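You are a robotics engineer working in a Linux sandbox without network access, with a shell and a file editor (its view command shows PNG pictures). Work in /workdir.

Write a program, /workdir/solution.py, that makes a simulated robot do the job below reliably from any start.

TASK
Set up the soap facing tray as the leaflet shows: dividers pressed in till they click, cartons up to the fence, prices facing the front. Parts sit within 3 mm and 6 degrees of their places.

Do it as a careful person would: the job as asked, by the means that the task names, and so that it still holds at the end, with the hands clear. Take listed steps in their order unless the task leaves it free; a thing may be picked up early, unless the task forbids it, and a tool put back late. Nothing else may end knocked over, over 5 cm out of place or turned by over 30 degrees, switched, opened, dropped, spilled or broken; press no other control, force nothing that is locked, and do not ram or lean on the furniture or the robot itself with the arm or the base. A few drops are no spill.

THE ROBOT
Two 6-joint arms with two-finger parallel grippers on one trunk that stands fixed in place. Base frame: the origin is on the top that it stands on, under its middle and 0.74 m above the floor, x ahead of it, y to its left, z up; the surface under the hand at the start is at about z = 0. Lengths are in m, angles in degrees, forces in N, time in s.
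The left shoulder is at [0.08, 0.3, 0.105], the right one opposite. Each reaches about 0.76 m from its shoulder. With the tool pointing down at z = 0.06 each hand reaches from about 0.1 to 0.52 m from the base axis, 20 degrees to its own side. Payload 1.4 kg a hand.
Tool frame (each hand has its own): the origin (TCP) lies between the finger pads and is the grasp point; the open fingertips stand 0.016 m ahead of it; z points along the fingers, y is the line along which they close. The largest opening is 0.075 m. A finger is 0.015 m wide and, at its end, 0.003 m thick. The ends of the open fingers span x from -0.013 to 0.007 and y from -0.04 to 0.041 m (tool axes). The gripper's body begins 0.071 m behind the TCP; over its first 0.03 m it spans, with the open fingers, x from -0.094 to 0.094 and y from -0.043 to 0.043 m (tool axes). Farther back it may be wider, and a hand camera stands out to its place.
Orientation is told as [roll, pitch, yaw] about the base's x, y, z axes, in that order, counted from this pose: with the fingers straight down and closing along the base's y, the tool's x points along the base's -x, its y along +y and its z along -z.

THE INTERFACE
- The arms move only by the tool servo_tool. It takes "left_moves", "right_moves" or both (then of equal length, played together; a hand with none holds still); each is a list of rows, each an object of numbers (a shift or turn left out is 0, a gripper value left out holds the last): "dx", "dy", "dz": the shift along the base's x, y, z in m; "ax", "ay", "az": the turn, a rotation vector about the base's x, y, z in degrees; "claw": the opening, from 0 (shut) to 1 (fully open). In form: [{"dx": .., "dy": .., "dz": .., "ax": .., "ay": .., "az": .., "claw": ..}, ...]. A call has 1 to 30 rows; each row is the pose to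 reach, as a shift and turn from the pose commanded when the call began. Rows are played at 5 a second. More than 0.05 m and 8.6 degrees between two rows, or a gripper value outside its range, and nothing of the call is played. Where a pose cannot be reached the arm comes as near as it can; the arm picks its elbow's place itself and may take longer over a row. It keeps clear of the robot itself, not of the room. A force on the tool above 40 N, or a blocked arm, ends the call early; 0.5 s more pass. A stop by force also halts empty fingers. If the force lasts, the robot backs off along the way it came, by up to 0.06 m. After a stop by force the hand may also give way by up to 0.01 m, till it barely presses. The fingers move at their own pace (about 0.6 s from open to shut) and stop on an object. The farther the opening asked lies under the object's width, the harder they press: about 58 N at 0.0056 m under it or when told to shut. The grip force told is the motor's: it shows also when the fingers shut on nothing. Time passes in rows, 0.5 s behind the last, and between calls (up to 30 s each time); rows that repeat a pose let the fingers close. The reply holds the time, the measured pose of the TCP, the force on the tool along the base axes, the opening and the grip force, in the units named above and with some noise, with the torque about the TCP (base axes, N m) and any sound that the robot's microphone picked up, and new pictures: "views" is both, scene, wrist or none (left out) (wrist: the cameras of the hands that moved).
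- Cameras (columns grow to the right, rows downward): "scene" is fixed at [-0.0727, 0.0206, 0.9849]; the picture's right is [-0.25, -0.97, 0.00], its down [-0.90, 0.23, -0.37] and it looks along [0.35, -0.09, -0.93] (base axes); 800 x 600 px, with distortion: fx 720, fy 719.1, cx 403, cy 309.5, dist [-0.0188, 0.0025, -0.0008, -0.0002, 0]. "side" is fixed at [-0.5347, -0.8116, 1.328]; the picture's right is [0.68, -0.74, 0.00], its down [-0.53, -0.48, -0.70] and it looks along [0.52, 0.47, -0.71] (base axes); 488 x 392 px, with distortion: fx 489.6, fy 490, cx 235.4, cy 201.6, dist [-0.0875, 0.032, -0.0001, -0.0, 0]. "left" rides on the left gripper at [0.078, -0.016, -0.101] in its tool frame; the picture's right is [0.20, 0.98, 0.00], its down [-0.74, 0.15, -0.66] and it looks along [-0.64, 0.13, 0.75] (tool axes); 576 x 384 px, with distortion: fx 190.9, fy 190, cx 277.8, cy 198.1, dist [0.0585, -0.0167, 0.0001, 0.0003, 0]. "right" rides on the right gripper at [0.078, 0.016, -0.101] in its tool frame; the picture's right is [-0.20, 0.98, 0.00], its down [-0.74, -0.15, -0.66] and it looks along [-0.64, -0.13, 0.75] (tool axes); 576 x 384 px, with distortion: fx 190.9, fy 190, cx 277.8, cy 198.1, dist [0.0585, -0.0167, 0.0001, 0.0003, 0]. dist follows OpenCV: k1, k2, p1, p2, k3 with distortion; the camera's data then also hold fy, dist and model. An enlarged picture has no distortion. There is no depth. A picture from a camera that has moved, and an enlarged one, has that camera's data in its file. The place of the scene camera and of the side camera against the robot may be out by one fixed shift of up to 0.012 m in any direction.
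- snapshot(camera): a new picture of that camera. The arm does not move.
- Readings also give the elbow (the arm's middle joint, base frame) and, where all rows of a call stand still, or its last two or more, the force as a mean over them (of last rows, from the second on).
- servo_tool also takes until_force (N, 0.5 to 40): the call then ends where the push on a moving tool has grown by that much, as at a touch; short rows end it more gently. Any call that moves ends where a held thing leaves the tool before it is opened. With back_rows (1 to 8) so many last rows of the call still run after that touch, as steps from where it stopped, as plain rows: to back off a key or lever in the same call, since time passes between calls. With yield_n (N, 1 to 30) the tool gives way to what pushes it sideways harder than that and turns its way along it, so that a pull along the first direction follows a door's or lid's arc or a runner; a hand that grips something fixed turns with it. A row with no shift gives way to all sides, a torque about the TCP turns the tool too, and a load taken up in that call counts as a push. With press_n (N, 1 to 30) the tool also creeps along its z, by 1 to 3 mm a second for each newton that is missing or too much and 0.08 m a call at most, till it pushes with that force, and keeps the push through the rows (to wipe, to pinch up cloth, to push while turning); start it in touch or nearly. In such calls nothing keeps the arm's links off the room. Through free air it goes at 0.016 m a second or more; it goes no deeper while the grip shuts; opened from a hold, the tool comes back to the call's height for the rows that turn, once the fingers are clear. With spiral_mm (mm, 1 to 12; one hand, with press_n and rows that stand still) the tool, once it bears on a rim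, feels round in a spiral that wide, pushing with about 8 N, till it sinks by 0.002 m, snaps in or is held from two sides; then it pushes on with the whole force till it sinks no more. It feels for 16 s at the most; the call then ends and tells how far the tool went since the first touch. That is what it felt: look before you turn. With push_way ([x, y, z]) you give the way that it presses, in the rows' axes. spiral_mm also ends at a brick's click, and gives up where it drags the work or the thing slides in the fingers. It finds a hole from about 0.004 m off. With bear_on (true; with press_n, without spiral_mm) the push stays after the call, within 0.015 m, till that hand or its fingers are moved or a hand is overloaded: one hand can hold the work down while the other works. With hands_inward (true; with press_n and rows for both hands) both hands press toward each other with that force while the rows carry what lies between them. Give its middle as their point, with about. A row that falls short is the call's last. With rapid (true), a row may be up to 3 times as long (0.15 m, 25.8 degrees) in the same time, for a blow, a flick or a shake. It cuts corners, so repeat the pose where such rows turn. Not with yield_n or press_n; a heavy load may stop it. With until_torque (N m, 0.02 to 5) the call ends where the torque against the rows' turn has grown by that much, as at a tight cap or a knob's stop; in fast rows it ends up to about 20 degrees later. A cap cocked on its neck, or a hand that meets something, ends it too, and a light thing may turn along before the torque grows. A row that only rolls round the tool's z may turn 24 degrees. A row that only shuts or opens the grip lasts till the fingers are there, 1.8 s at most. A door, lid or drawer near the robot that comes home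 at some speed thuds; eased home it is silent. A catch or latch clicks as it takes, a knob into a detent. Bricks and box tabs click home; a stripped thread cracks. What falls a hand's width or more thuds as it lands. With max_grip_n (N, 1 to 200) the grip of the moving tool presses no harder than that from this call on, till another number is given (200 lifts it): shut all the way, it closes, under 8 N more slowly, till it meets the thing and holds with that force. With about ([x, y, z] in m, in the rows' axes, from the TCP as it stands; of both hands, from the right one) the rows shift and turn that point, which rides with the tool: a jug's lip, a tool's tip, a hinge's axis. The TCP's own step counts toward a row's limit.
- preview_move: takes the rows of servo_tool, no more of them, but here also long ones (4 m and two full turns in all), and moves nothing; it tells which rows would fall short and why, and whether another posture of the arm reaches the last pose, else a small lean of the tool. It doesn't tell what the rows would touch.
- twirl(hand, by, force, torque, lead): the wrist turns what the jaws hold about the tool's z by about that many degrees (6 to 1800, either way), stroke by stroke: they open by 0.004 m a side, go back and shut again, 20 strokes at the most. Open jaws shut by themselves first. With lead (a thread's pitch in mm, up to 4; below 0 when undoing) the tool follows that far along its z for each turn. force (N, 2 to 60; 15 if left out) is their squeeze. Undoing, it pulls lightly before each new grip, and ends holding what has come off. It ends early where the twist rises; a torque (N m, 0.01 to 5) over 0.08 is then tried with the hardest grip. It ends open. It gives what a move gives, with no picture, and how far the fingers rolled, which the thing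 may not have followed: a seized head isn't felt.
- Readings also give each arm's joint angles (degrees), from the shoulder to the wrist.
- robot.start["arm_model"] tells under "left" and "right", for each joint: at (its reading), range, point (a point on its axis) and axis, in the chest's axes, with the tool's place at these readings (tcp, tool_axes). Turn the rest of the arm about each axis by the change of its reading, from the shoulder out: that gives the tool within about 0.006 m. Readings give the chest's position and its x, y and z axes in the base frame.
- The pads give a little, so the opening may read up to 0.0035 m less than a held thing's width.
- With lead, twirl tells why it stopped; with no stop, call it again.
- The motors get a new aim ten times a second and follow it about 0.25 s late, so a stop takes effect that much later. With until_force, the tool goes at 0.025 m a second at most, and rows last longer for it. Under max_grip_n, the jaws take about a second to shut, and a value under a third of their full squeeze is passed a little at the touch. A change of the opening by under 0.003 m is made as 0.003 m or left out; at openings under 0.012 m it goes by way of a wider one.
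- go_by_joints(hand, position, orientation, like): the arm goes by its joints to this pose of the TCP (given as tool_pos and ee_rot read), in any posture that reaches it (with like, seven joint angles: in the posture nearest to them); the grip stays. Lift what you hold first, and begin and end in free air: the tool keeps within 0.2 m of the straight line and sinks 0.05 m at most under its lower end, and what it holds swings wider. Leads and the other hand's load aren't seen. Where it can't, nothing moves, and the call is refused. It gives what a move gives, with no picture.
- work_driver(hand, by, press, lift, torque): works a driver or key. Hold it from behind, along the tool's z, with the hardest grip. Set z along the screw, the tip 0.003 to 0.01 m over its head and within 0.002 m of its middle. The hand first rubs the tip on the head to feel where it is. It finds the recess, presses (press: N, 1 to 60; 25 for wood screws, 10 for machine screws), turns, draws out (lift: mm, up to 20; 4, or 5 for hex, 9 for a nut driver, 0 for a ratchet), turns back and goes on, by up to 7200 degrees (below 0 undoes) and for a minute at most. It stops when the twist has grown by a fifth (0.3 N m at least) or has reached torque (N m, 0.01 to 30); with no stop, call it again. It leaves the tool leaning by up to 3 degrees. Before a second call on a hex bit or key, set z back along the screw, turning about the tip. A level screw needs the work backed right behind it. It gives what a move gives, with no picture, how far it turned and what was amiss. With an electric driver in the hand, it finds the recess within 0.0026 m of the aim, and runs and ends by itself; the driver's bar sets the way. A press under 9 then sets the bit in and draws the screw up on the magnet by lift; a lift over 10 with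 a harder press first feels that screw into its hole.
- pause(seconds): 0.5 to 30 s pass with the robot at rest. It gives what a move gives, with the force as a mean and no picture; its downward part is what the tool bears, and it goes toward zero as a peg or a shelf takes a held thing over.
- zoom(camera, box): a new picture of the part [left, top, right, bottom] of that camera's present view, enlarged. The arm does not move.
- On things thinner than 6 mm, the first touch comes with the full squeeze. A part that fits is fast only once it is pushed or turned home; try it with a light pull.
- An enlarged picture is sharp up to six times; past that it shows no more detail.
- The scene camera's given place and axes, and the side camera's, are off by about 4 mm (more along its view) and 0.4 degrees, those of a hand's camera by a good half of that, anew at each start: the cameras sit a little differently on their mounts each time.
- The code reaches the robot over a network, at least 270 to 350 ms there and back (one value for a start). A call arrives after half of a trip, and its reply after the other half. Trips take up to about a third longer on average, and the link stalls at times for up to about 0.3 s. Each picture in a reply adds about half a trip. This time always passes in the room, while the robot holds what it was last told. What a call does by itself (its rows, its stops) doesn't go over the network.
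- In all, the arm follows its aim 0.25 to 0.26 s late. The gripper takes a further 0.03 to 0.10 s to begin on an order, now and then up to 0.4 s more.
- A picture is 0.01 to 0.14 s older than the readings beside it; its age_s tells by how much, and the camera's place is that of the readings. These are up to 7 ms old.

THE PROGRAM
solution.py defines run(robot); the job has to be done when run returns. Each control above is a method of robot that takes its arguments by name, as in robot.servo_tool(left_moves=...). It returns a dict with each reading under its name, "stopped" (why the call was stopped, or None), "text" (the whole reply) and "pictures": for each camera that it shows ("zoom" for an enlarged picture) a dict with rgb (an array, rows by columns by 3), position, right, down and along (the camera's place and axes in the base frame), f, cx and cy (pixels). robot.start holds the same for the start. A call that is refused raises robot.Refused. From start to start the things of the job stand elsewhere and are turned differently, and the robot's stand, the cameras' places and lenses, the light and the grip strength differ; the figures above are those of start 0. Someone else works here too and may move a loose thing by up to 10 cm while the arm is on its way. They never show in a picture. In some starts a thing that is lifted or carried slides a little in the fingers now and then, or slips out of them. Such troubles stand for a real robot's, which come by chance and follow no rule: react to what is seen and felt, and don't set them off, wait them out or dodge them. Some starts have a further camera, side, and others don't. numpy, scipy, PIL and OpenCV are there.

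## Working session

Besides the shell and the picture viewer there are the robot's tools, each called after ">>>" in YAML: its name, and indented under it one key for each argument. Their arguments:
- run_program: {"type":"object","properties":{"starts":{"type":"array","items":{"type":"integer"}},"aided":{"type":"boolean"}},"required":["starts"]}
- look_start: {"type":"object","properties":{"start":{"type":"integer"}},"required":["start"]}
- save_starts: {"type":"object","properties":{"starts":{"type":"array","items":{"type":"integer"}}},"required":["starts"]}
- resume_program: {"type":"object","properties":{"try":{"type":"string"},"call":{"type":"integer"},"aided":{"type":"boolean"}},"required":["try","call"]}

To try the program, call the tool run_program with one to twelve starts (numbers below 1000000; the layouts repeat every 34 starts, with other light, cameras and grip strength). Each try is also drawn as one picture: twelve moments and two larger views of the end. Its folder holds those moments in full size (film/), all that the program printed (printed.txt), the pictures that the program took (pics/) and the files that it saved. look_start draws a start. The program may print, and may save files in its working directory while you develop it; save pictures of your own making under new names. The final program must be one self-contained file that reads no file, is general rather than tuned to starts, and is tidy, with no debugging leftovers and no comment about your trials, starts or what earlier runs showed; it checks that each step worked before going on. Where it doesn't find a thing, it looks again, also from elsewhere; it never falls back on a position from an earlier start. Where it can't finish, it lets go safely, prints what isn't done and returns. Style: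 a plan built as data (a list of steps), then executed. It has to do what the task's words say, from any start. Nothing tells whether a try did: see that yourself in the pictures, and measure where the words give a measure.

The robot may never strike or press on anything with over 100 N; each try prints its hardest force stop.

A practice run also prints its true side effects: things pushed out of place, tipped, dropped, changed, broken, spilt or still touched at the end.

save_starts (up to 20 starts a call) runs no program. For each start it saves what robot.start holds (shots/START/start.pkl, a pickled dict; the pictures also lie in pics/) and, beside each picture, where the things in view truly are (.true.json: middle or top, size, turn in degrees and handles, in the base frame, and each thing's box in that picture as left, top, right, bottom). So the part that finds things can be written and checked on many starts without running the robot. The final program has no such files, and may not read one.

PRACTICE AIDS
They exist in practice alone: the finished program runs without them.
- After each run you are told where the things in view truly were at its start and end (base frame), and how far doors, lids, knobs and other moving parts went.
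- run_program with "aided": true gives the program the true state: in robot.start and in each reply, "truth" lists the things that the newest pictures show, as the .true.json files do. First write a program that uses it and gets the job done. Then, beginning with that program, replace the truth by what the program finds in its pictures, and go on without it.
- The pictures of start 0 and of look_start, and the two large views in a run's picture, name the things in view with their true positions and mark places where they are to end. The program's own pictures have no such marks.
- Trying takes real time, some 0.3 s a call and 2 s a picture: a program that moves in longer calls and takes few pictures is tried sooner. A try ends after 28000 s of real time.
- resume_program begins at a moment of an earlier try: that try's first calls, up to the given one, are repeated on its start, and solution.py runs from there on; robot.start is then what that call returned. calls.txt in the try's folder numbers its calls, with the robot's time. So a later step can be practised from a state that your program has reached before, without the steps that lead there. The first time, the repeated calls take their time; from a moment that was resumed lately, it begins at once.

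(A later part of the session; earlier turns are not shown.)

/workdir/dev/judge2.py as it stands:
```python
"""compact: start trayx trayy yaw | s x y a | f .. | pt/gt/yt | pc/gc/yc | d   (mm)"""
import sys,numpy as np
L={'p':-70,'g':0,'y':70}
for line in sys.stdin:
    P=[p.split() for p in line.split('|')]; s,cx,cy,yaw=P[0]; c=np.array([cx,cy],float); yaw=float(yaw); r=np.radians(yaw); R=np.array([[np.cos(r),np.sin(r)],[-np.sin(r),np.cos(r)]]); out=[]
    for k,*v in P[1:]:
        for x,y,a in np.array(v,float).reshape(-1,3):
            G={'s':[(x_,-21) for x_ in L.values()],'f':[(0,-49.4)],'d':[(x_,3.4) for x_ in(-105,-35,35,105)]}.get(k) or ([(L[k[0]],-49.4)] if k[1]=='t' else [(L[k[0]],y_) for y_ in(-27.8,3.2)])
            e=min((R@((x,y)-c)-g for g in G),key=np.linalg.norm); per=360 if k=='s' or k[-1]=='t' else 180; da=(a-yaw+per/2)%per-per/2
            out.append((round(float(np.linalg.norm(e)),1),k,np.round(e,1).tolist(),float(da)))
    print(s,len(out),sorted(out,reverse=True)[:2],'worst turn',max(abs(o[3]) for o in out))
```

```bash
cd /workdir; python dev/judge2.py <<'EOF'
233 386 6 -85|s 359 74 -86 370 -65 -86 363 4 -86|f 336 2 -85|pt 330 73 -85|pc 350 73 -85 384 77 -85|gt 336 1 -85|gc 389 6 -85 357 4 -85|yt 342 -68 -85|yc 362 -65 -85 393 -64 -85
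223 374 -13 -97|s 362 59 -96 346 -81 -97 354 -12 -97|f 325 -8 -97|pt 333 61 -96|pc 353 59 -97 387 55 83|gt 325 -7 -97|gc 346 -9 -97 377 -14 -97|yt 317 -78 -97|yc 369 -83 84 338 -79 -96
224 370 -43 -93|s 353 28 -93 350 -42 -93 346 -112 -93|f 321 -40 -93|pt 324 30 -93|pc 345 29 -93 376 26 -93|gt 320 -41 -93|gc 342 -41 -93 373 -43 -93|yt 317 -111 -93|yc 338 -112 -93 370 -113 -93
225 383 -6 -88|s 361 -7 -88 366 -77 -87 359 63 -87|f 334 -9 -88|pt 330 62 -88|pc 351 62 92 383 63 -87|gt 333 -9 -88|gc 354 -7 -88 385 -5 93|yt 336 -77 -87|yc 389 -76 -88 358 -77 -88
226 383 85 -95|s 368 156 -95 360 87 -95 356 17 -95|f 334 89 -95|pt 338 159 -95|pc 361 156 -93 392 155 86|gt 333 89 -94|gc 385 84 -94 355 86 -95|yt 328 20 -95|yc 380 14 -94 350 17 -94
227 366 92 -90|s 345 163 -90 345 22 -90 345 92 -90|f 317 93 -90|pt 317 163 -90|pc 337 163 -90 368 163 -91|gt 317 91 -90|gc 370 92 -90 338 91 -90|yt 317 21 -90|yc 338 22 -90 370 22 -90
228 388 0 -91|s 366 -69 -92 367 71 -91 366 1 -91|f 338 1 -91|pt 339 71 -91|pc 393 71 90 362 71 -91|gt 338 2 -91|gc 392 0 90 360 1 -91|yt 337 -68 -92|yc 359 -69 89 390 -69 -92
230 369 -35 -85|s 342 33 -86 354 -107 -85 348 -37 -85|f 319 -39 -85|pt 313 31 -86|pc 335 32 -85 365 35 -85|gt 319 -40 -85|gc 340 -37 -84 372 -34 -85|yt 325 -108 -86|yc 347 -107 -85 378 -104 -85
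232 369 78 -90|s 347 147 -90 347 78 -90 347 8 -90|f 319 78 -90|pt 319 149 -90|pc 341 147 -90 372 147 90|gt 319 78 -91|gc 373 78 -90 340 78 -90|yt 319 7 -90|yc 340 7 -90 373 8 -90
234 389 98 -87|s 364 167 -87 371 27 -87 369 97 -87|f 339 95 -87|pt 335 166 -87|pc 356 165 93 388 168 93|gt 339 96 -87|gc 392 98 -86 360 96 -87|yt 343 24 -87|yc 396 28 -87 366 27 -86
EOF
ls runs/038_start229 runs/038_start231; cat runs/038_start231/printed.txt | head -8; tail -50 runs/038_start229/calls.txt | tr '\n' ';'; cat src/g_arm.py
```

```text
233 13 [(2.7, 'yc', [-1.4, -2.3], 0.0), (2.4, 'yc', [0.3, -2.3], 0.0)] worst turn 1.0
223 13 [(2.1, 'pc', [1.1, -1.8], 0.0), (1.8, 's', [1.4, 1.0], 0.0)] worst turn 1.0
224 13 [(1.1, 'pc', [0.8, -0.8], 0.0), (1.1, 'pc', [-0.6, -0.9], 0.0)] worst turn 0.0
225 13 [(2.0, 'pc', [0.9, -1.8], 0.0), (1.6, 's', [0.4, 1.5], 1.0)] worst turn 1.0
226 13 [(2.1, 's', [0.0, -2.1], 0.0), (1.9, 'pt', [0.2, -1.9], 0.0)] worst turn 2.0
227 13 [(1.6, 'pc', [-1.0, -1.2], 0.0), (1.6, 'pc', [-1.0, -1.2], -1.0)] worst turn 1.0
228 13 [(1.4, 's', [-0.6, -1.2], 0.0), (1.3, 'gt', [-1.1, -0.6], 0.0)] worst turn 1.0
230 13 [(1.4, 'yt', [-1.1, -0.8], -1.0), (1.4, 'gc', [-0.5, -1.3], 1.0)] worst turn 1.0
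232 13 [(1.6, 'yc', [1.0, -1.2], 0.0), (1.4, 's', [1.0, -1.0], 0.0)] worst turn 1.0
234 13 [(2.1, 'pc', [1.4, -1.6], 0.0), (1.5, 'yt', [1.5, -0.4], 0.0)] worst turn 1.0
runs/038_start229:
calls.txt
film
film.png
pics
printed.txt
solution.py

runs/038_start231:
calls.txt
film
film.png
pics
printed.txt
solution.py
At the divider: the left camera does not show the divider and the tray as expected.
At the divider: the divider has not clicked.
At the divider: the left fingers did not close on the divider.
At the divider: the left fingers did not close on the divider.
At the divider: the left fingers did not close on the divider.
At the divider: the left fingers did not close on the divider.
At the divider: something keeps the right fingers from the divider.
At the divider: the left fingers did not close on the divider.
417 821.5 s servo_tool;418 822.8 s servo_tool;419 823.1 s zoom;420 825.4 s servo_tool;421 827.1 s servo_tool;422 828.5 s servo_tool;423 831.4 s servo_tool;424 831.8 s zoom;425 839.0 s servo_tool;426 841.8 s servo_tool;427 845.7 s servo_tool;428 846.1 s zoom;429 848.3 s servo_tool;430 850.8 s servo_tool;431 851.2 s zoom;432 853.4 s servo_tool;433 855.3 s servo_tool;434 855.7 s zoom;435 858.4 s servo_tool;436 859.7 s servo_tool;437 862.1 s servo_tool;438 863.1 s servo_tool;439 865.0 s servo_tool;440 867.3 s servo_tool;441 869.2 s servo_tool;442 876.0 s servo_tool;443 877.9 s servo_tool;444 878.3 s snapshot;445 878.8 s zoom;446 887.7 s servo_tool;447 892.6 s servo_tool;448 893.0 s zoom;449 895.4 s servo_tool;450 895.7 s zoom;451 898.4 s servo_tool;452 899.6 s servo_tool;453 900.9 s servo_tool;454 902.0 s servo_tool;455 903.0 s servo_tool;456 905.9 s servo_tool;457 906.9 s servo_tool;458 908.0 s servo_tool;459 909.0 s servo_tool;460 910.1 s servo_tool;461 911.2 s servo_tool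;462 912.4 s servo_tool;463 913.5 s servo_tool;464 914.5 s servo_tool;465 915.6 s servo_tool;466 916.9 s servo_tool;
# ---------------------------------------------------------------- the arms

class Trouble(Exception):
    """A step did not go as planned; the things have to be looked at again."""


class Offset:
    """A Kalman filter for how the tool truly lies against its reading.

    Its states: the joints' offsets, their sag, a shift and turn of the foot, a shift in the tool,
    and a further offset of each joint that holds only near the last posture."""

    SPREAD = np.r_[[1.3 * DEG] * 6, [0.6 * DEG] * 4, [6 * MM] * 3, [0.3 * DEG] * 3, [1.2 * MM] * 3, [0.22 * DEG] * 6]

    def __init__(self, chain, q):
        self.chain, self.last = chain, q
        self.state, self.cover = np.zeros(len(self.SPREAD)), np.diag(self.SPREAD ** 2)

    def weight(self, q):
        """How much of its greatest load each of the four middle joints bears."""
        T, points, axes = self.chain.forward(q)
        lever = cross(T[..., None, :3, 3] - 0.1 * T[..., None, :3, 2] - points[..., 1:5, :], -Z)
        return (lever * axes[..., 1:5, :]).sum(-1) / (0.4, 0.3, 0.1, 0.1)

    def nearness(self, q):
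        return np.exp(-((q - self.last) ** 2).sum(-1, keepdims=True))

    def bend(self, q):
        bend = self.state[:6] + self.nearness(q) * self.state[-6:]
        bend[..., 1:5] += self.weight(q) * self.state[6:10]
        return bend

    def ends(self):
        foot = shift(*self.chain.points[0])
        return moved(foot, self.state[10:16]) @ inv(foot), shift(*self.state[16:19])

    def pose(self, q):
        """The true poses of the tool at these readings."""
        foot, tip = self.ends()
        return foot @ self.chain.pose(q + self.bend(q)) @ tip

    def joints(self, T):
        """The readings that put the tool at these true poses."""
        foot, tip = self.ends()
        q = self.chain.solve(inv(foot) @ T @ inv(tip))
        return q - self.bend(q - self.bend(q))

    def basis(self, q):
        T, J = self.pose(q), self.chain.jacobian(q + self.bend(q))
        foot = np.r_[cross(np.eye(3), T[:3, 3] - self.chain.points[0]).T, np.eye(3)]
        return np.c_[J, J[:, 1:5] * self.weight(q), np.eye(6, 3), foot, np.r_[T[:3, :3], np.zeros((3, 3))], J]

    def expect(self, q):
        """Moves the filter to this posture; gives the covariance of the tool's pose there."""
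        fade = np.r_[np.ones(len(self.SPREAD) - 6), np.repeat(self.nearness(q), 6)]
        fresh = (1 - fade ** 2) * self.SPREAD ** 2
        fresh[-6:] += (0.08 * DEG) ** 2
        self.state, self.cover, self.last = self.state * fade, self.cover * np.outer(fade, fade) + np.diag(fresh), q
        return self.basis(q) @ self.cover @ self.basis(q).T

    def learn(self, T, cover):
        """Takes in the tool's pose as a picture showed it, with the covariance that was left."""
        H = self.basis(self.last)
        before = H @ self.cover @ H.T
        gain = self.cover @ H.T @ np.linalg.inv(before)
        for _ in range(2):
            self.state = self.state + gain @ gap(self.pose(self.last), T)
        self.cover = self.cover - gain @ (before - cover) @ gain.T


class Arm:
    """Moves one arm. Its joints stick, so each is commanded ahead of its goal by a lead that is learnt on the way."""

    STIFFNESS = np.array([80, 80, 80, 10, 10, 10.0])
    SCATTER = np.array([0.1, 0.15, 0.22, 0.12, 0.1, 0.1]) * DEG
    CHOICES = np.array([[k >> j & 1 for j in range(6)] for k in range(64)], bool)
    FULL = 0.075

    def __init__(self, call, start, side):
        self.call, self.side, self.sign = call, side, 1 if side == "left" else -1
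        self.chain = Chain(start, side)
        self.read(start)
        self.camera = Camera(call, side, start["pictures"][side], self.locate)
        self.mount = self.given_mount = inv(self.chain.pose(self.q)) @ self.camera.whole.given
        self.offset = Offset(self.chain, self.q)
        self.aim, self.in_step, self.parked = self.q, False, False
        self.ahead = np.array([0.3, 0.65, 1.0, 0.35, 0.35, 0.45]) * DEG
        self.behind = np.array([-0.3, -1.3, -0.6, -0.75, -0.35, -0.45]) * DEG
        self.load, self.leg, self.shut, self.unsure, self.failures, self.blanks = None, None, False, False, 0, 0
        self.grip = self.first_grip = np.eye(4)

    def read(self, reply):
        if f"{self.side}_tool_pos" in reply:
            turned = Rotation.from_euler("xyz", reply[f"{self.side}_ee_rot"], degrees=True).as_matrix()
            self.q = self.chain.solve(frame(turned @ TOOL_DOWN, reply[f"{self.side}_tool_pos"]))
            self.opening, self.squeeze = reply[f"{self.side}_gripper_width"], reply[f"{self.side}_grip_force"]
            self.force, self.torque = (np.array(reply[f"{self.side}_{name}"]) for name in ("contact_force", "torque"))

    def locate(self, view):
        """The hand camera's true pose. A picture brings a fresh reading of the arm with it."""
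        if view:
            self.q = self.chain.solve(view.given @ inv(self.given_mount))
        return self.pose @ self.mount

    @property
    def pose(self):
        return self.offset.pose(self.q)

    @property
    def has_lost(self):
        """Whether the load has left the fingers: they are slack then, or shut on nothing."""
        return bool(self.load) and (self.squeeze < 4 or self.opening < 0.35 * self.leg.width)

    def joints(self, T):
        q = self.offset.joints(T)
        return q, self.chain.margin(q)

    def body(self, q=None, opening=None):
        """The hand and the arm's links as things."""
        q = self.q if q is None else q
        hand = hand_shape(self.sign, round((self.opening if opening is None else opening) / MM))
        return [Thing("hand", self.offset.pose(q), hand), Thing("arm", np.eye(4), arm_shape(self.chain, q))]

    def jump(self, q):
        """Goes to a posture by the robot's own way, after which the commanded pose is known exactly."""
        T = self.chain.pose(q)
        angles = Rotation.from_matrix(T[:3, :3] @ TOOL_DOWN).as_euler("xyz", degrees=True)
        like = np.zeros(7)
        like[self.chain.used] = q / DEG
        self.call("go_by_joints", hand=self.side, position=T[:3, 3].tolist(), orientation=angles.tolist(), like=like.tolist())
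        self.aim, self.in_step, self.parked = q, True, False

    def play(self, aims, opening=None, **options):
        """Commands these postures, with further rows wherever one would be too long."""
        path = [self.aim]
        for q in np.clip(aims, self.chain.lo + 0.003, self.chain.hi - 0.003):
            d = gap(self.chain.pose(path[-1]), self.chain.pose(q))
            path += list(np.linspace(path[-1], q, 2 + int(max(norm(d[:3]) / 0.045, norm(d[3:]) / (7.6 * DEG))))[1:])
        for first in range(1, len(path), 30):
            origin, rows = self.chain.pose(self.aim), []
            for T in self.chain.pose(np.array(path[first:first + 30])):
                d = gap(origin, T)
                rows.append(dict(zip(("dx", "dy", "dz", "ax", "ay", "az"), np.r_[d[:3], d[3:] / DEG].tolist())))
                if opening is not None:
                    rows[-1]["claw"] = float(np.clip(opening / self.FULL, 0, 1))
            self.shut = self.shut if opening is None else opening == 0
            reply = self.call("servo_tool", **{f"{self.side}_moves": rows}, **options)
            self.aim, self.parked = path[first:first + 30][-1], False
            if reply["stopped"] or "out of reach" in reply["text"]:
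                self.aim, self.in_step = self.q, False
                raise Trouble(f"the {self.side} arm was stopped: {reply['stopped'] or 'the pose is out of its reach'}")

    def spaced(self, path, step):
        """Postures along a path, at most `step` apart at the tool and closer at both ends."""
        path = np.vstack([self.q, path])
        poses = self.chain.pose(path)
        steps = [gap(a, b) for a, b in zip(poses, poses[1:])]
        along = np.r_[0, np.cumsum([max(norm(d[:3]), 0.25 * norm(d[3:]), 1e-7) for d in steps])]
        count = int(along[-1] / step) + 1
        rising = np.arange(count + 2) + 1
        pace = np.minimum(np.minimum(rising, rising[::-1]), 2) if count > 1 else np.ones(1)
        marks = along[-1] * np.cumsum(pace) / pace.sum()
        return np.array([np.interp(marks, along, joint) for joint in path.T]).T

    def lead(self, way):
        """The lead of each joint for going up or down; one that is to stay is held in the middle of its play."""
        return np.where(way > 0, self.ahead, np.where(way < 0, self.behind, (self.ahead + self.behind) / 2))

    def follow(self, path, step=0.03, free=True, opening=None):
        """Runs along a path of postures. In free air it also learns the leads."""
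        began, stands, way, aims = self.q, self.q, np.zeros(6), []
        for q in self.spaced(path, step):
            due = np.abs(q - stands) > 0.04 * DEG
            way, stands = np.where(due, np.sign(q - stands), way), np.where(due, q, stands)
            aims.append(stands + self.lead(way))
        self.play(aims + aims[-1:], opening)
        if free and np.abs(stands - self.q).max() > 2.5 * DEG:
            self.in_step = False
        elif free:
            self.learn_leads(way, stands - self.q, norm(self.q - began))

    def learn_leads(self, way, short, distance):
        """A joint that ended short of its goal needs more lead that way; after a long move, the other lead shifts
        too."""
        surprise, shared = 0.6 * np.clip(short, -DEG, DEG) * np.abs(way), 0.6 * min(1.0, distance / 0.3)
        self.ahead = self.ahead + surprise * np.where(way > 0, 1, shared)
        self.behind = np.minimum(self.behind + surprise * np.where(way > 0, shared, 1), self.ahead - 0.1 * DEG)

    def line(self, T, step=0.008, free=True, opening=None):
        """Takes the tool straight to a true pose."""
        here = self.pose
        d = gap(here, T)
        count = int(max(norm(d[:3]) / 0.01, norm(d[3:]) / (3 * DEG))) + 1
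        path, margin = self.joints(np.array([moved(here, d * (k + 1) / count) for k in range(count)]))
        if margin.min() < -1.5 * DEG:
            raise Trouble(f"the {self.side} arm cannot keep a straight line there")
        self.follow(path, step, free, opening)

    def misses(self, T, keys, weights, drop=False):
        """How far points on the tool are from their places at pose T, and how each joint moves them.

        With `drop`, it is what will be left of that once the shoulder alone has done its best."""
        here, J = self.pose, self.chain.jacobian(self.q)
        miss = ((apply(T, keys) - apply(here, keys)) * weights).ravel()
        speeds = J[:3].T + cross(J[3:].T, (keys @ here[:3, :3].T)[:, None])
        A = (speeds.swapaxes(1, 2) * weights[..., None]).reshape(-1, 6)
        rest = np.eye(len(miss)) - drop * np.outer(unit(A[:, 1]), unit(A[:, 1]))
        return rest @ miss, rest @ A

    def trim(self, T, keys, weights, enough, most=6, drop=False, free=True):
        """Short steps, each by as few joints as will do, until the points are near enough.

        Before a drop, only the joints that move finely are used. In touch, a joint that stays behind is sent
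        farther."""
        lag = np.zeros(6)
        for count in range(most + 1):
            miss, A = self.misses(T, keys, weights, drop)
            plans = []
            for used in self.CHOICES[~self.CHOICES[:, 1:3].any(1)] if drop else self.CHOICES:
                B = A * used
                step = np.linalg.solve(B.T @ B + 3e-5 * np.eye(6), B.T @ miss)
                plans.append((norm(miss - B @ step) ** 2 + norm(B * self.SCATTER * (0.5 if drop else 1)) ** 2, len(plans), step))
            _, choice, step = min(plans)
            trace('   trim', drop, round(np.abs(miss).max() * 1000, 2), np.round(step / DEG, 2), np.round(self.q / DEG, 2))  #DBG
            if not choice or np.abs(miss).max() < enough or count == most:
                return
            goal, lag = self.q + step, lag * (lag * step > 0)
            self.follow([goal + lag], 0.004, free)
            lag = np.clip(lag + 0.6 * (goal - self.q), -DEG, DEG) * (step != 0) * (not free)

    def dropped(self, q, height):
        """The posture with the tool lower by the shoulder alone, which is the way that strays least from what is
        foreseen."""
        return q - np.eye(6)[1] * height / self.chain.jacobian(q)[2, 1]

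    def drop(self, height):
        self.follow([self.dropped(self.q, height)], 0.003, free=height < 0)

    def over(self, T, height):
        """The pose from which a drop by that height ends at pose T."""
        return self.offset.pose(self.dropped(self.joints(T)[0], -height))

    def push(self, force, torque=(0, 0, 0), rest=None):
        """Pushes straight down, with a torque about the tool's point, by commanding the joints on from where they
        rest."""
        strain = self.chain.jacobian(self.q).T @ np.r_[-Z * force, torque] / self.STIFFNESS
        goal = (self.aim if rest is None else rest) + strain
        self.play([*np.linspace(self.aim, goal, 4)[1:], goal])

    def relax(self):
        """Takes the push off every joint."""
        for _ in range(3):
            goal = self.q + self.lead(np.zeros(6))
            far = np.abs(goal - self.aim).max() > 1.5 * DEG
            self.play(np.linspace(self.aim, goal, 2 + 2 * far)[1:])
            if not far:
                break

    def set_fingers(self, opening, **options):
        self.play([self.aim] * 2, opening, **options)
```

View /workdir/runs/038_start229/film.png

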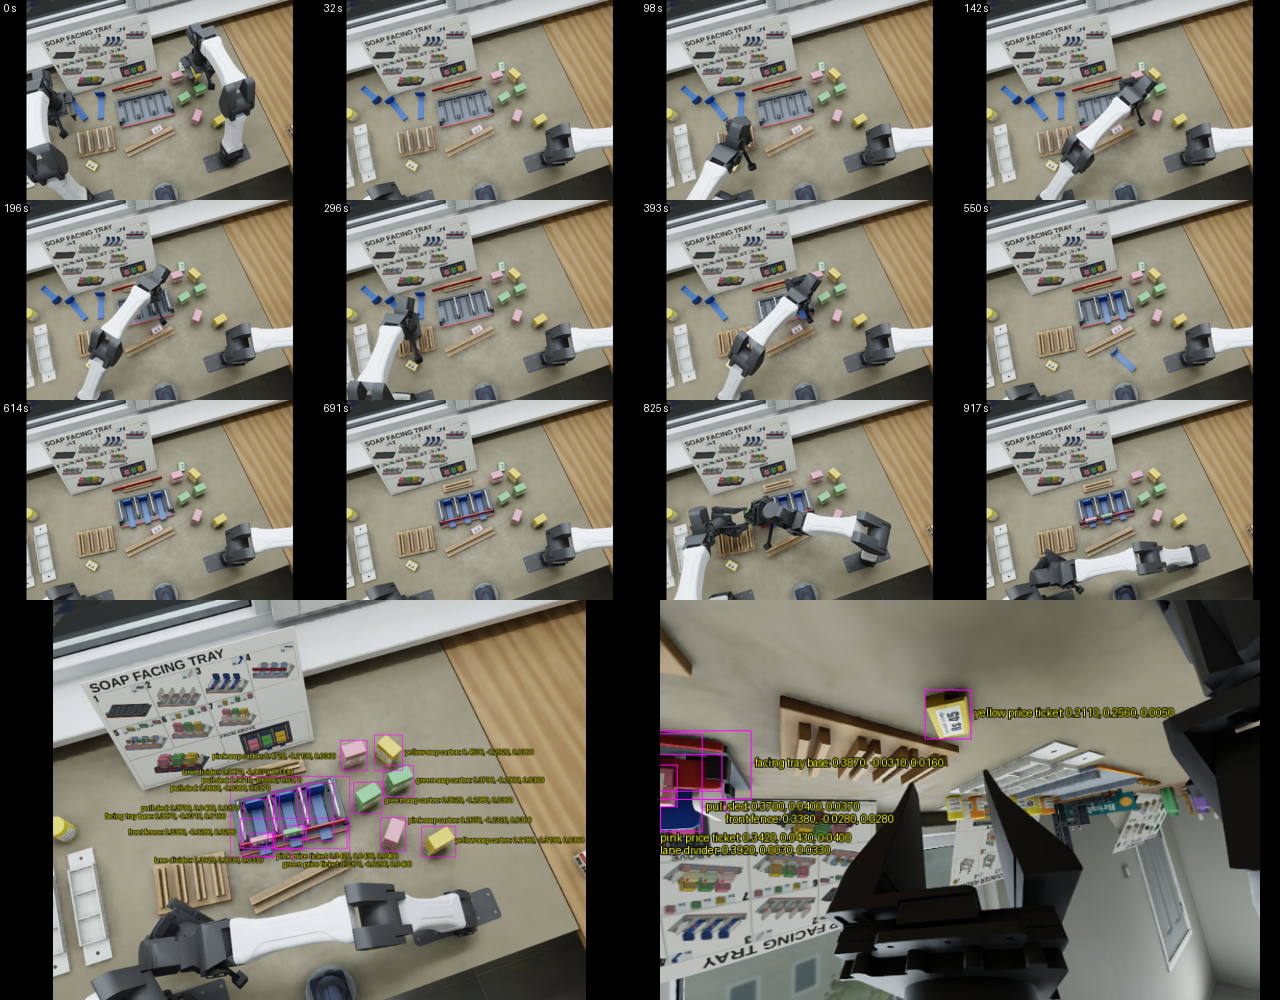

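View /workdir/runs/038_start231/film.png

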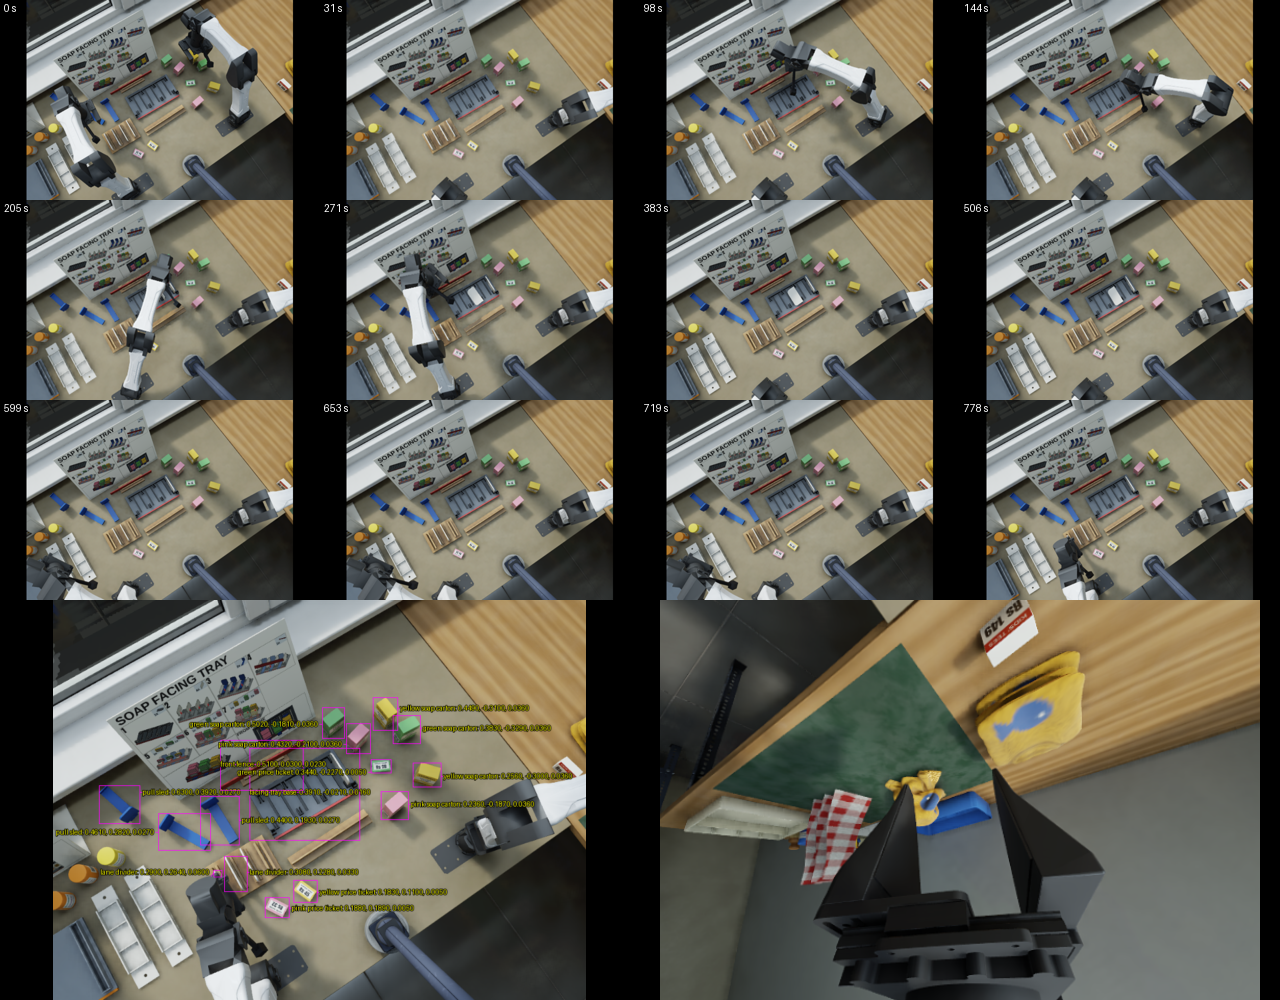

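```bash
cd /workdir; grep -v servo_tool runs/038_start231/calls.txt | awk '{printf "%s:%s:%s ", $1,$2,substr($4,1,4)}' | cut -c1-2600; echo; ls runs/038_start231/pics | grep png | tr '\n' ' ' | cut -c1-2200; echo; cat dev/t_188.py | head -40
```

```text
1:1.3:go_b 2:1.7:zoom 4:8.2:go_b 5:8.6:zoom 7:14.0:snap 8:15.1:zoom 9:16.7:zoom 10:18.7:zoom 11:19.8:zoom 12:20.3:zoom 13:21.6:zoom 14:22.1:zoom 15:24.3:zoom 16:24.8:zoom 17:30.6:zoom 20:43.6:zoom 22:50.4:zoom 24:54.9:zoom 28:70.9:zoom 30:77.3:zoom 32:81.5:zoom 35:90.2:snap 38:102.1:zoom 40:104.6:zoom 52:127.5:zoom 55:132.1:zoom 60:137.6:zoom 72:162.4:snap 74:168.5:zoom 76:171.0:zoom 84:186.0:zoom 85:186.8:zoom 87:192.9:snap 88:193.4:zoom 89:194.0:zoom 91:200.2:zoom 94:204.9:zoom 97:209.0:zoom 124:256.4:snap 125:256.9:zoom 126:258.4:zoom 129:273.4:zoom 130:274.2:zoom 132:276.9:zoom 143:300.6:snap 144:301.1:zoom 147:315.6:zoom 148:316.4:zoom 150:319.0:zoom 160:341.7:snap 161:342.2:zoom 164:357.1:zoom 165:358.0:zoom 167:360.8:zoom 177:382.8:snap 178:383.3:zoom 181:398.6:zoom 182:399.4:zoom 184:402.2:zoom 194:424.7:snap 195:425.2:zoom 198:438.6:zoom 199:439.5:zoom 201:442.3:zoom 211:464.6:snap 212:465.0:zoom 215:479.7:zoom 216:480.4:zoom 218:483.1:zoom 228:505.5:snap 229:506.0:zoom 232:520.2:zoom 233:520.9:zoom 235:523.7:zoom 246:545.4:zoom 249:554.4:zoom 252:558.0:zoom 257:566.7:zoom 261:578.9:zoom 262:579.6:zoom 264:585.6:snap 265:586.1:zoom 267:592.4:zoom 268:593.2:zoom 270:599.5:snap 271:600.0:zoom 273:606.2:zoom 274:610.0:zoom 276:618.9:snap 277:619.4:zoom 279:625.6:zoom 280:629.0:zoom 282:637.1:snap 283:637.6:zoom 285:643.0:zoom 286:645.7:zoom 288:652.8:snap 289:653.3:zoom 291:658.1:zoom 292:661.6:zoom 294:669.0:snap 295:669.5:zoom 297:675.5:zoom 298:679.2:zoom 300:687.6:snap 301:688.1:zoom 303:694.9:zoom 304:696.6:zoom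 306:703.8:snap 308:710.6:zoom 309:712.1:zoom 311:719.1:snap 313:725.9:zoom 314:727.6:zoom 316:734.8:snap 318:739.4:zoom 319:743.4:zoom 322:754.9:zoom 323:757.6:zoom 326:767.4:zoom 329:773.5:zoom 330:774.3:zoom 332:777.2:zoom 333:778.0:zoom 

000_left.png 000_right.png 000_scene.png 000_side.png 002_zoom.png 006_zoom.png 009_scene.png 010_zoom.png 011_zoom.png 012_zoom.png 013_zoom.png 015_zoom.png 016_zoom.png 017_zoom.png 018_zoom.png 019_zoom.png 021_zoom.png 026_zoom.png 029_zoom.png 031_zoom.png 037_zoom.png 040_zoom.png 042_zoom.png 046_scene.png 050_zoom.png 053_zoom.png 068_zoom.png 071_zoom.png 077_zoom.png 092_scene.png 094_zoom.png 096_zoom.png 106_zoom.png 107_zoom.png 110_scene.png 111_zoom.png 112_zoom.png 114_zoom.png 118_zoom.png 121_zoom.png 152_scene.png 153_zoom.png 154_zoom.png 158_zoom.png 159_zoom.png 161_zoom.png 173_scene.png 174_zoom.png 177_zoom.png 178_zoom.png 181_zoom.png 192_scene.png 193_zoom.png 196_zoom.png 197_zoom.png 200_zoom.png 211_scene.png 212_zoom.png 215_zoom.png 216_zoom.png 218_zoom.png 229_scene.png 230_zoom.png 233_zoom.png 234_zoom.png 236_zoom.png 247_scene.png 248_zoom.png 251_zoom.png 252_zoom.png 254_zoom.png 265_scene.png 266_zoom.png 269_zoom.png 270_zoom.png 272_zoom.png 284_zoom.png 287_zoom.png 290_zoom.png 296_zoom.png 300_zoom.png 301_zoom.png 303_scene.png 304_zoom.png 306_zoom.png 307_zoom.png 309_scene.png 310_zoom.png 312_zoom.png 313_zoom.png 315_scene.png 316_zoom.png 318_zoom.png 319_zoom.png 321_scene.png 322_zoom.png 324_zoom.png 325_zoom.png 327_scene.png 328_zoom.png 330_zoom.png 331_zoom.png 333_scene.png 334_zoom.png 336_zoom.png 337_zoom.png 339_scene.png 340_zoom.png 342_zoom.png 343_zoom.png 345_scene.png 347_zoom.png 348_zoom.png 350_scene.png 352_zoom.png 353_zoom.png 355_scene.png 357_zoom.png 358_zoom.png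 361_zoom.png 362_zoom.png 365_zoom.png 368_zoom.png 370_zoom.png 372_zoom.png 373_zoom.png 

from fake import *
def pic(run,call):
    d=f'/workdir/runs/{run}'; calls=[int(l.split()[0]) for l in open(d+'/calls.txt') if l.split()[0].isdigit() and l.split()[3] in('zoom','snapshot')]
    files=sorted((f for f in glob.glob(d+'/pics/*.json') if not os.path.basename(f).startswith('000')),key=lambda f:int(os.path.basename(f).split('_')[0]))
    f=files[calls.index(call)]; P=json.load(open(f)); P['rgb']=cv2.imread(f[:-4]+'png')[...,::-1].copy(); return P
class Tidy(Replay):
    def __init__(s,run,call,zooms): s.load(run,call,zooms)
    def load(s,run,call,zooms):
        s.scene=pic(run,call); s.zooms=0
        v=View(s.scene); s.k=k=3.5; s.big=cv2.resize(v.rgb,None,fx=k,fy=k,interpolation=cv2.INTER_CUBIC); s.f=v.f*k; s.c=(v.c+.5)*k-.5
        for c in zooms:
            t=View(pic(run,c)); r=s.f/t.f; M=np.array([[r,0,s.c[0]-r*t.c[0]],[0,r,s.c[1]-r*t.c[1]]])
            w=cv2.warpAffine(t.rgb,M,s.big.shape[1::-1],flags=cv2.INTER_CUBIC); m=np.zeros(t.rgb.shape[:2],np.uint8); m[10:-10,10:-10]=1
            m=cv2.warpAffine(m,M,s.big.shape[1::-1],flags=cv2.INTER_NEAREST)>0; s.big[m]=w[m]
def show(J):
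    for t in J.world.things:
        if t.kind in HOLDS and t.kind!='divider': print('  ',t.name,np.round(apply(inv(J.tray.pose),t.place)*1000,1),np.round(t.pose[2,:3],2),'ASTRAY'*t.astray)
if __name__=='__main__':
    R=Tidy('035_start188',562,[563,564]); J=offline('036_start188',591,robot=R)
    c=min(J.world.named('pink carton'),key=lambda t:norm(t.place[:2]-(0.18,-0.14))); c.pose=shift(0.3,0,0.15); J.world.forget(c)
    J.survey(); show(J); print(J.next_step())
    if 'one' not in sys.argv:
      other=[t for t in J.world.named('pink carton') if not t.astray][0]; other.pose=J.seat(J.next_step())
      R.load('035_start188',609,range(610,615)); J.survey(); show(J); print(J.next_step())
    v=J.scene.close_up(J.tray.corners); cv2.imwrite('../v/a.png',overlay(v,J.world.things))
```

```bash
cd /workdir/dev; cat > sheet.py <<'EOF'
import sys,glob,os,cv2,numpy as np
run=sys.argv[1]; d=f'/workdir/runs/{run}'; calls=[int(l.split()[0]) for l in open(d+'/calls.txt') if l.split()[0].isdigit() and l.split()[3] in('zoom','snapshot')]
files=sorted((f for f in glob.glob(d+'/pics/*.png') if not os.path.basename(f).startswith('000')),key=lambda f:int(os.path.basename(f).split('_')[0]))
t=[]
for c in map(int,sys.argv[2:]):
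    im=cv2.resize(cv2.imread(files[calls.index(c)]),(480,330)); cv2.putText(im,str(c),(5,22),0,0.8,(0,255,255),2); t.append(im)
while len(t)%3: t.append(t[0]*0)
cv2.imwrite('/tmp/v.png',np.vstack([np.hstack(t[k:k+3]) for k in range(0,len(t),3)]))
EOF
python sheet.py 038_start231 76 84 85 91 94 97 125 129 132 235 246 261
```

```text
(no output)
```

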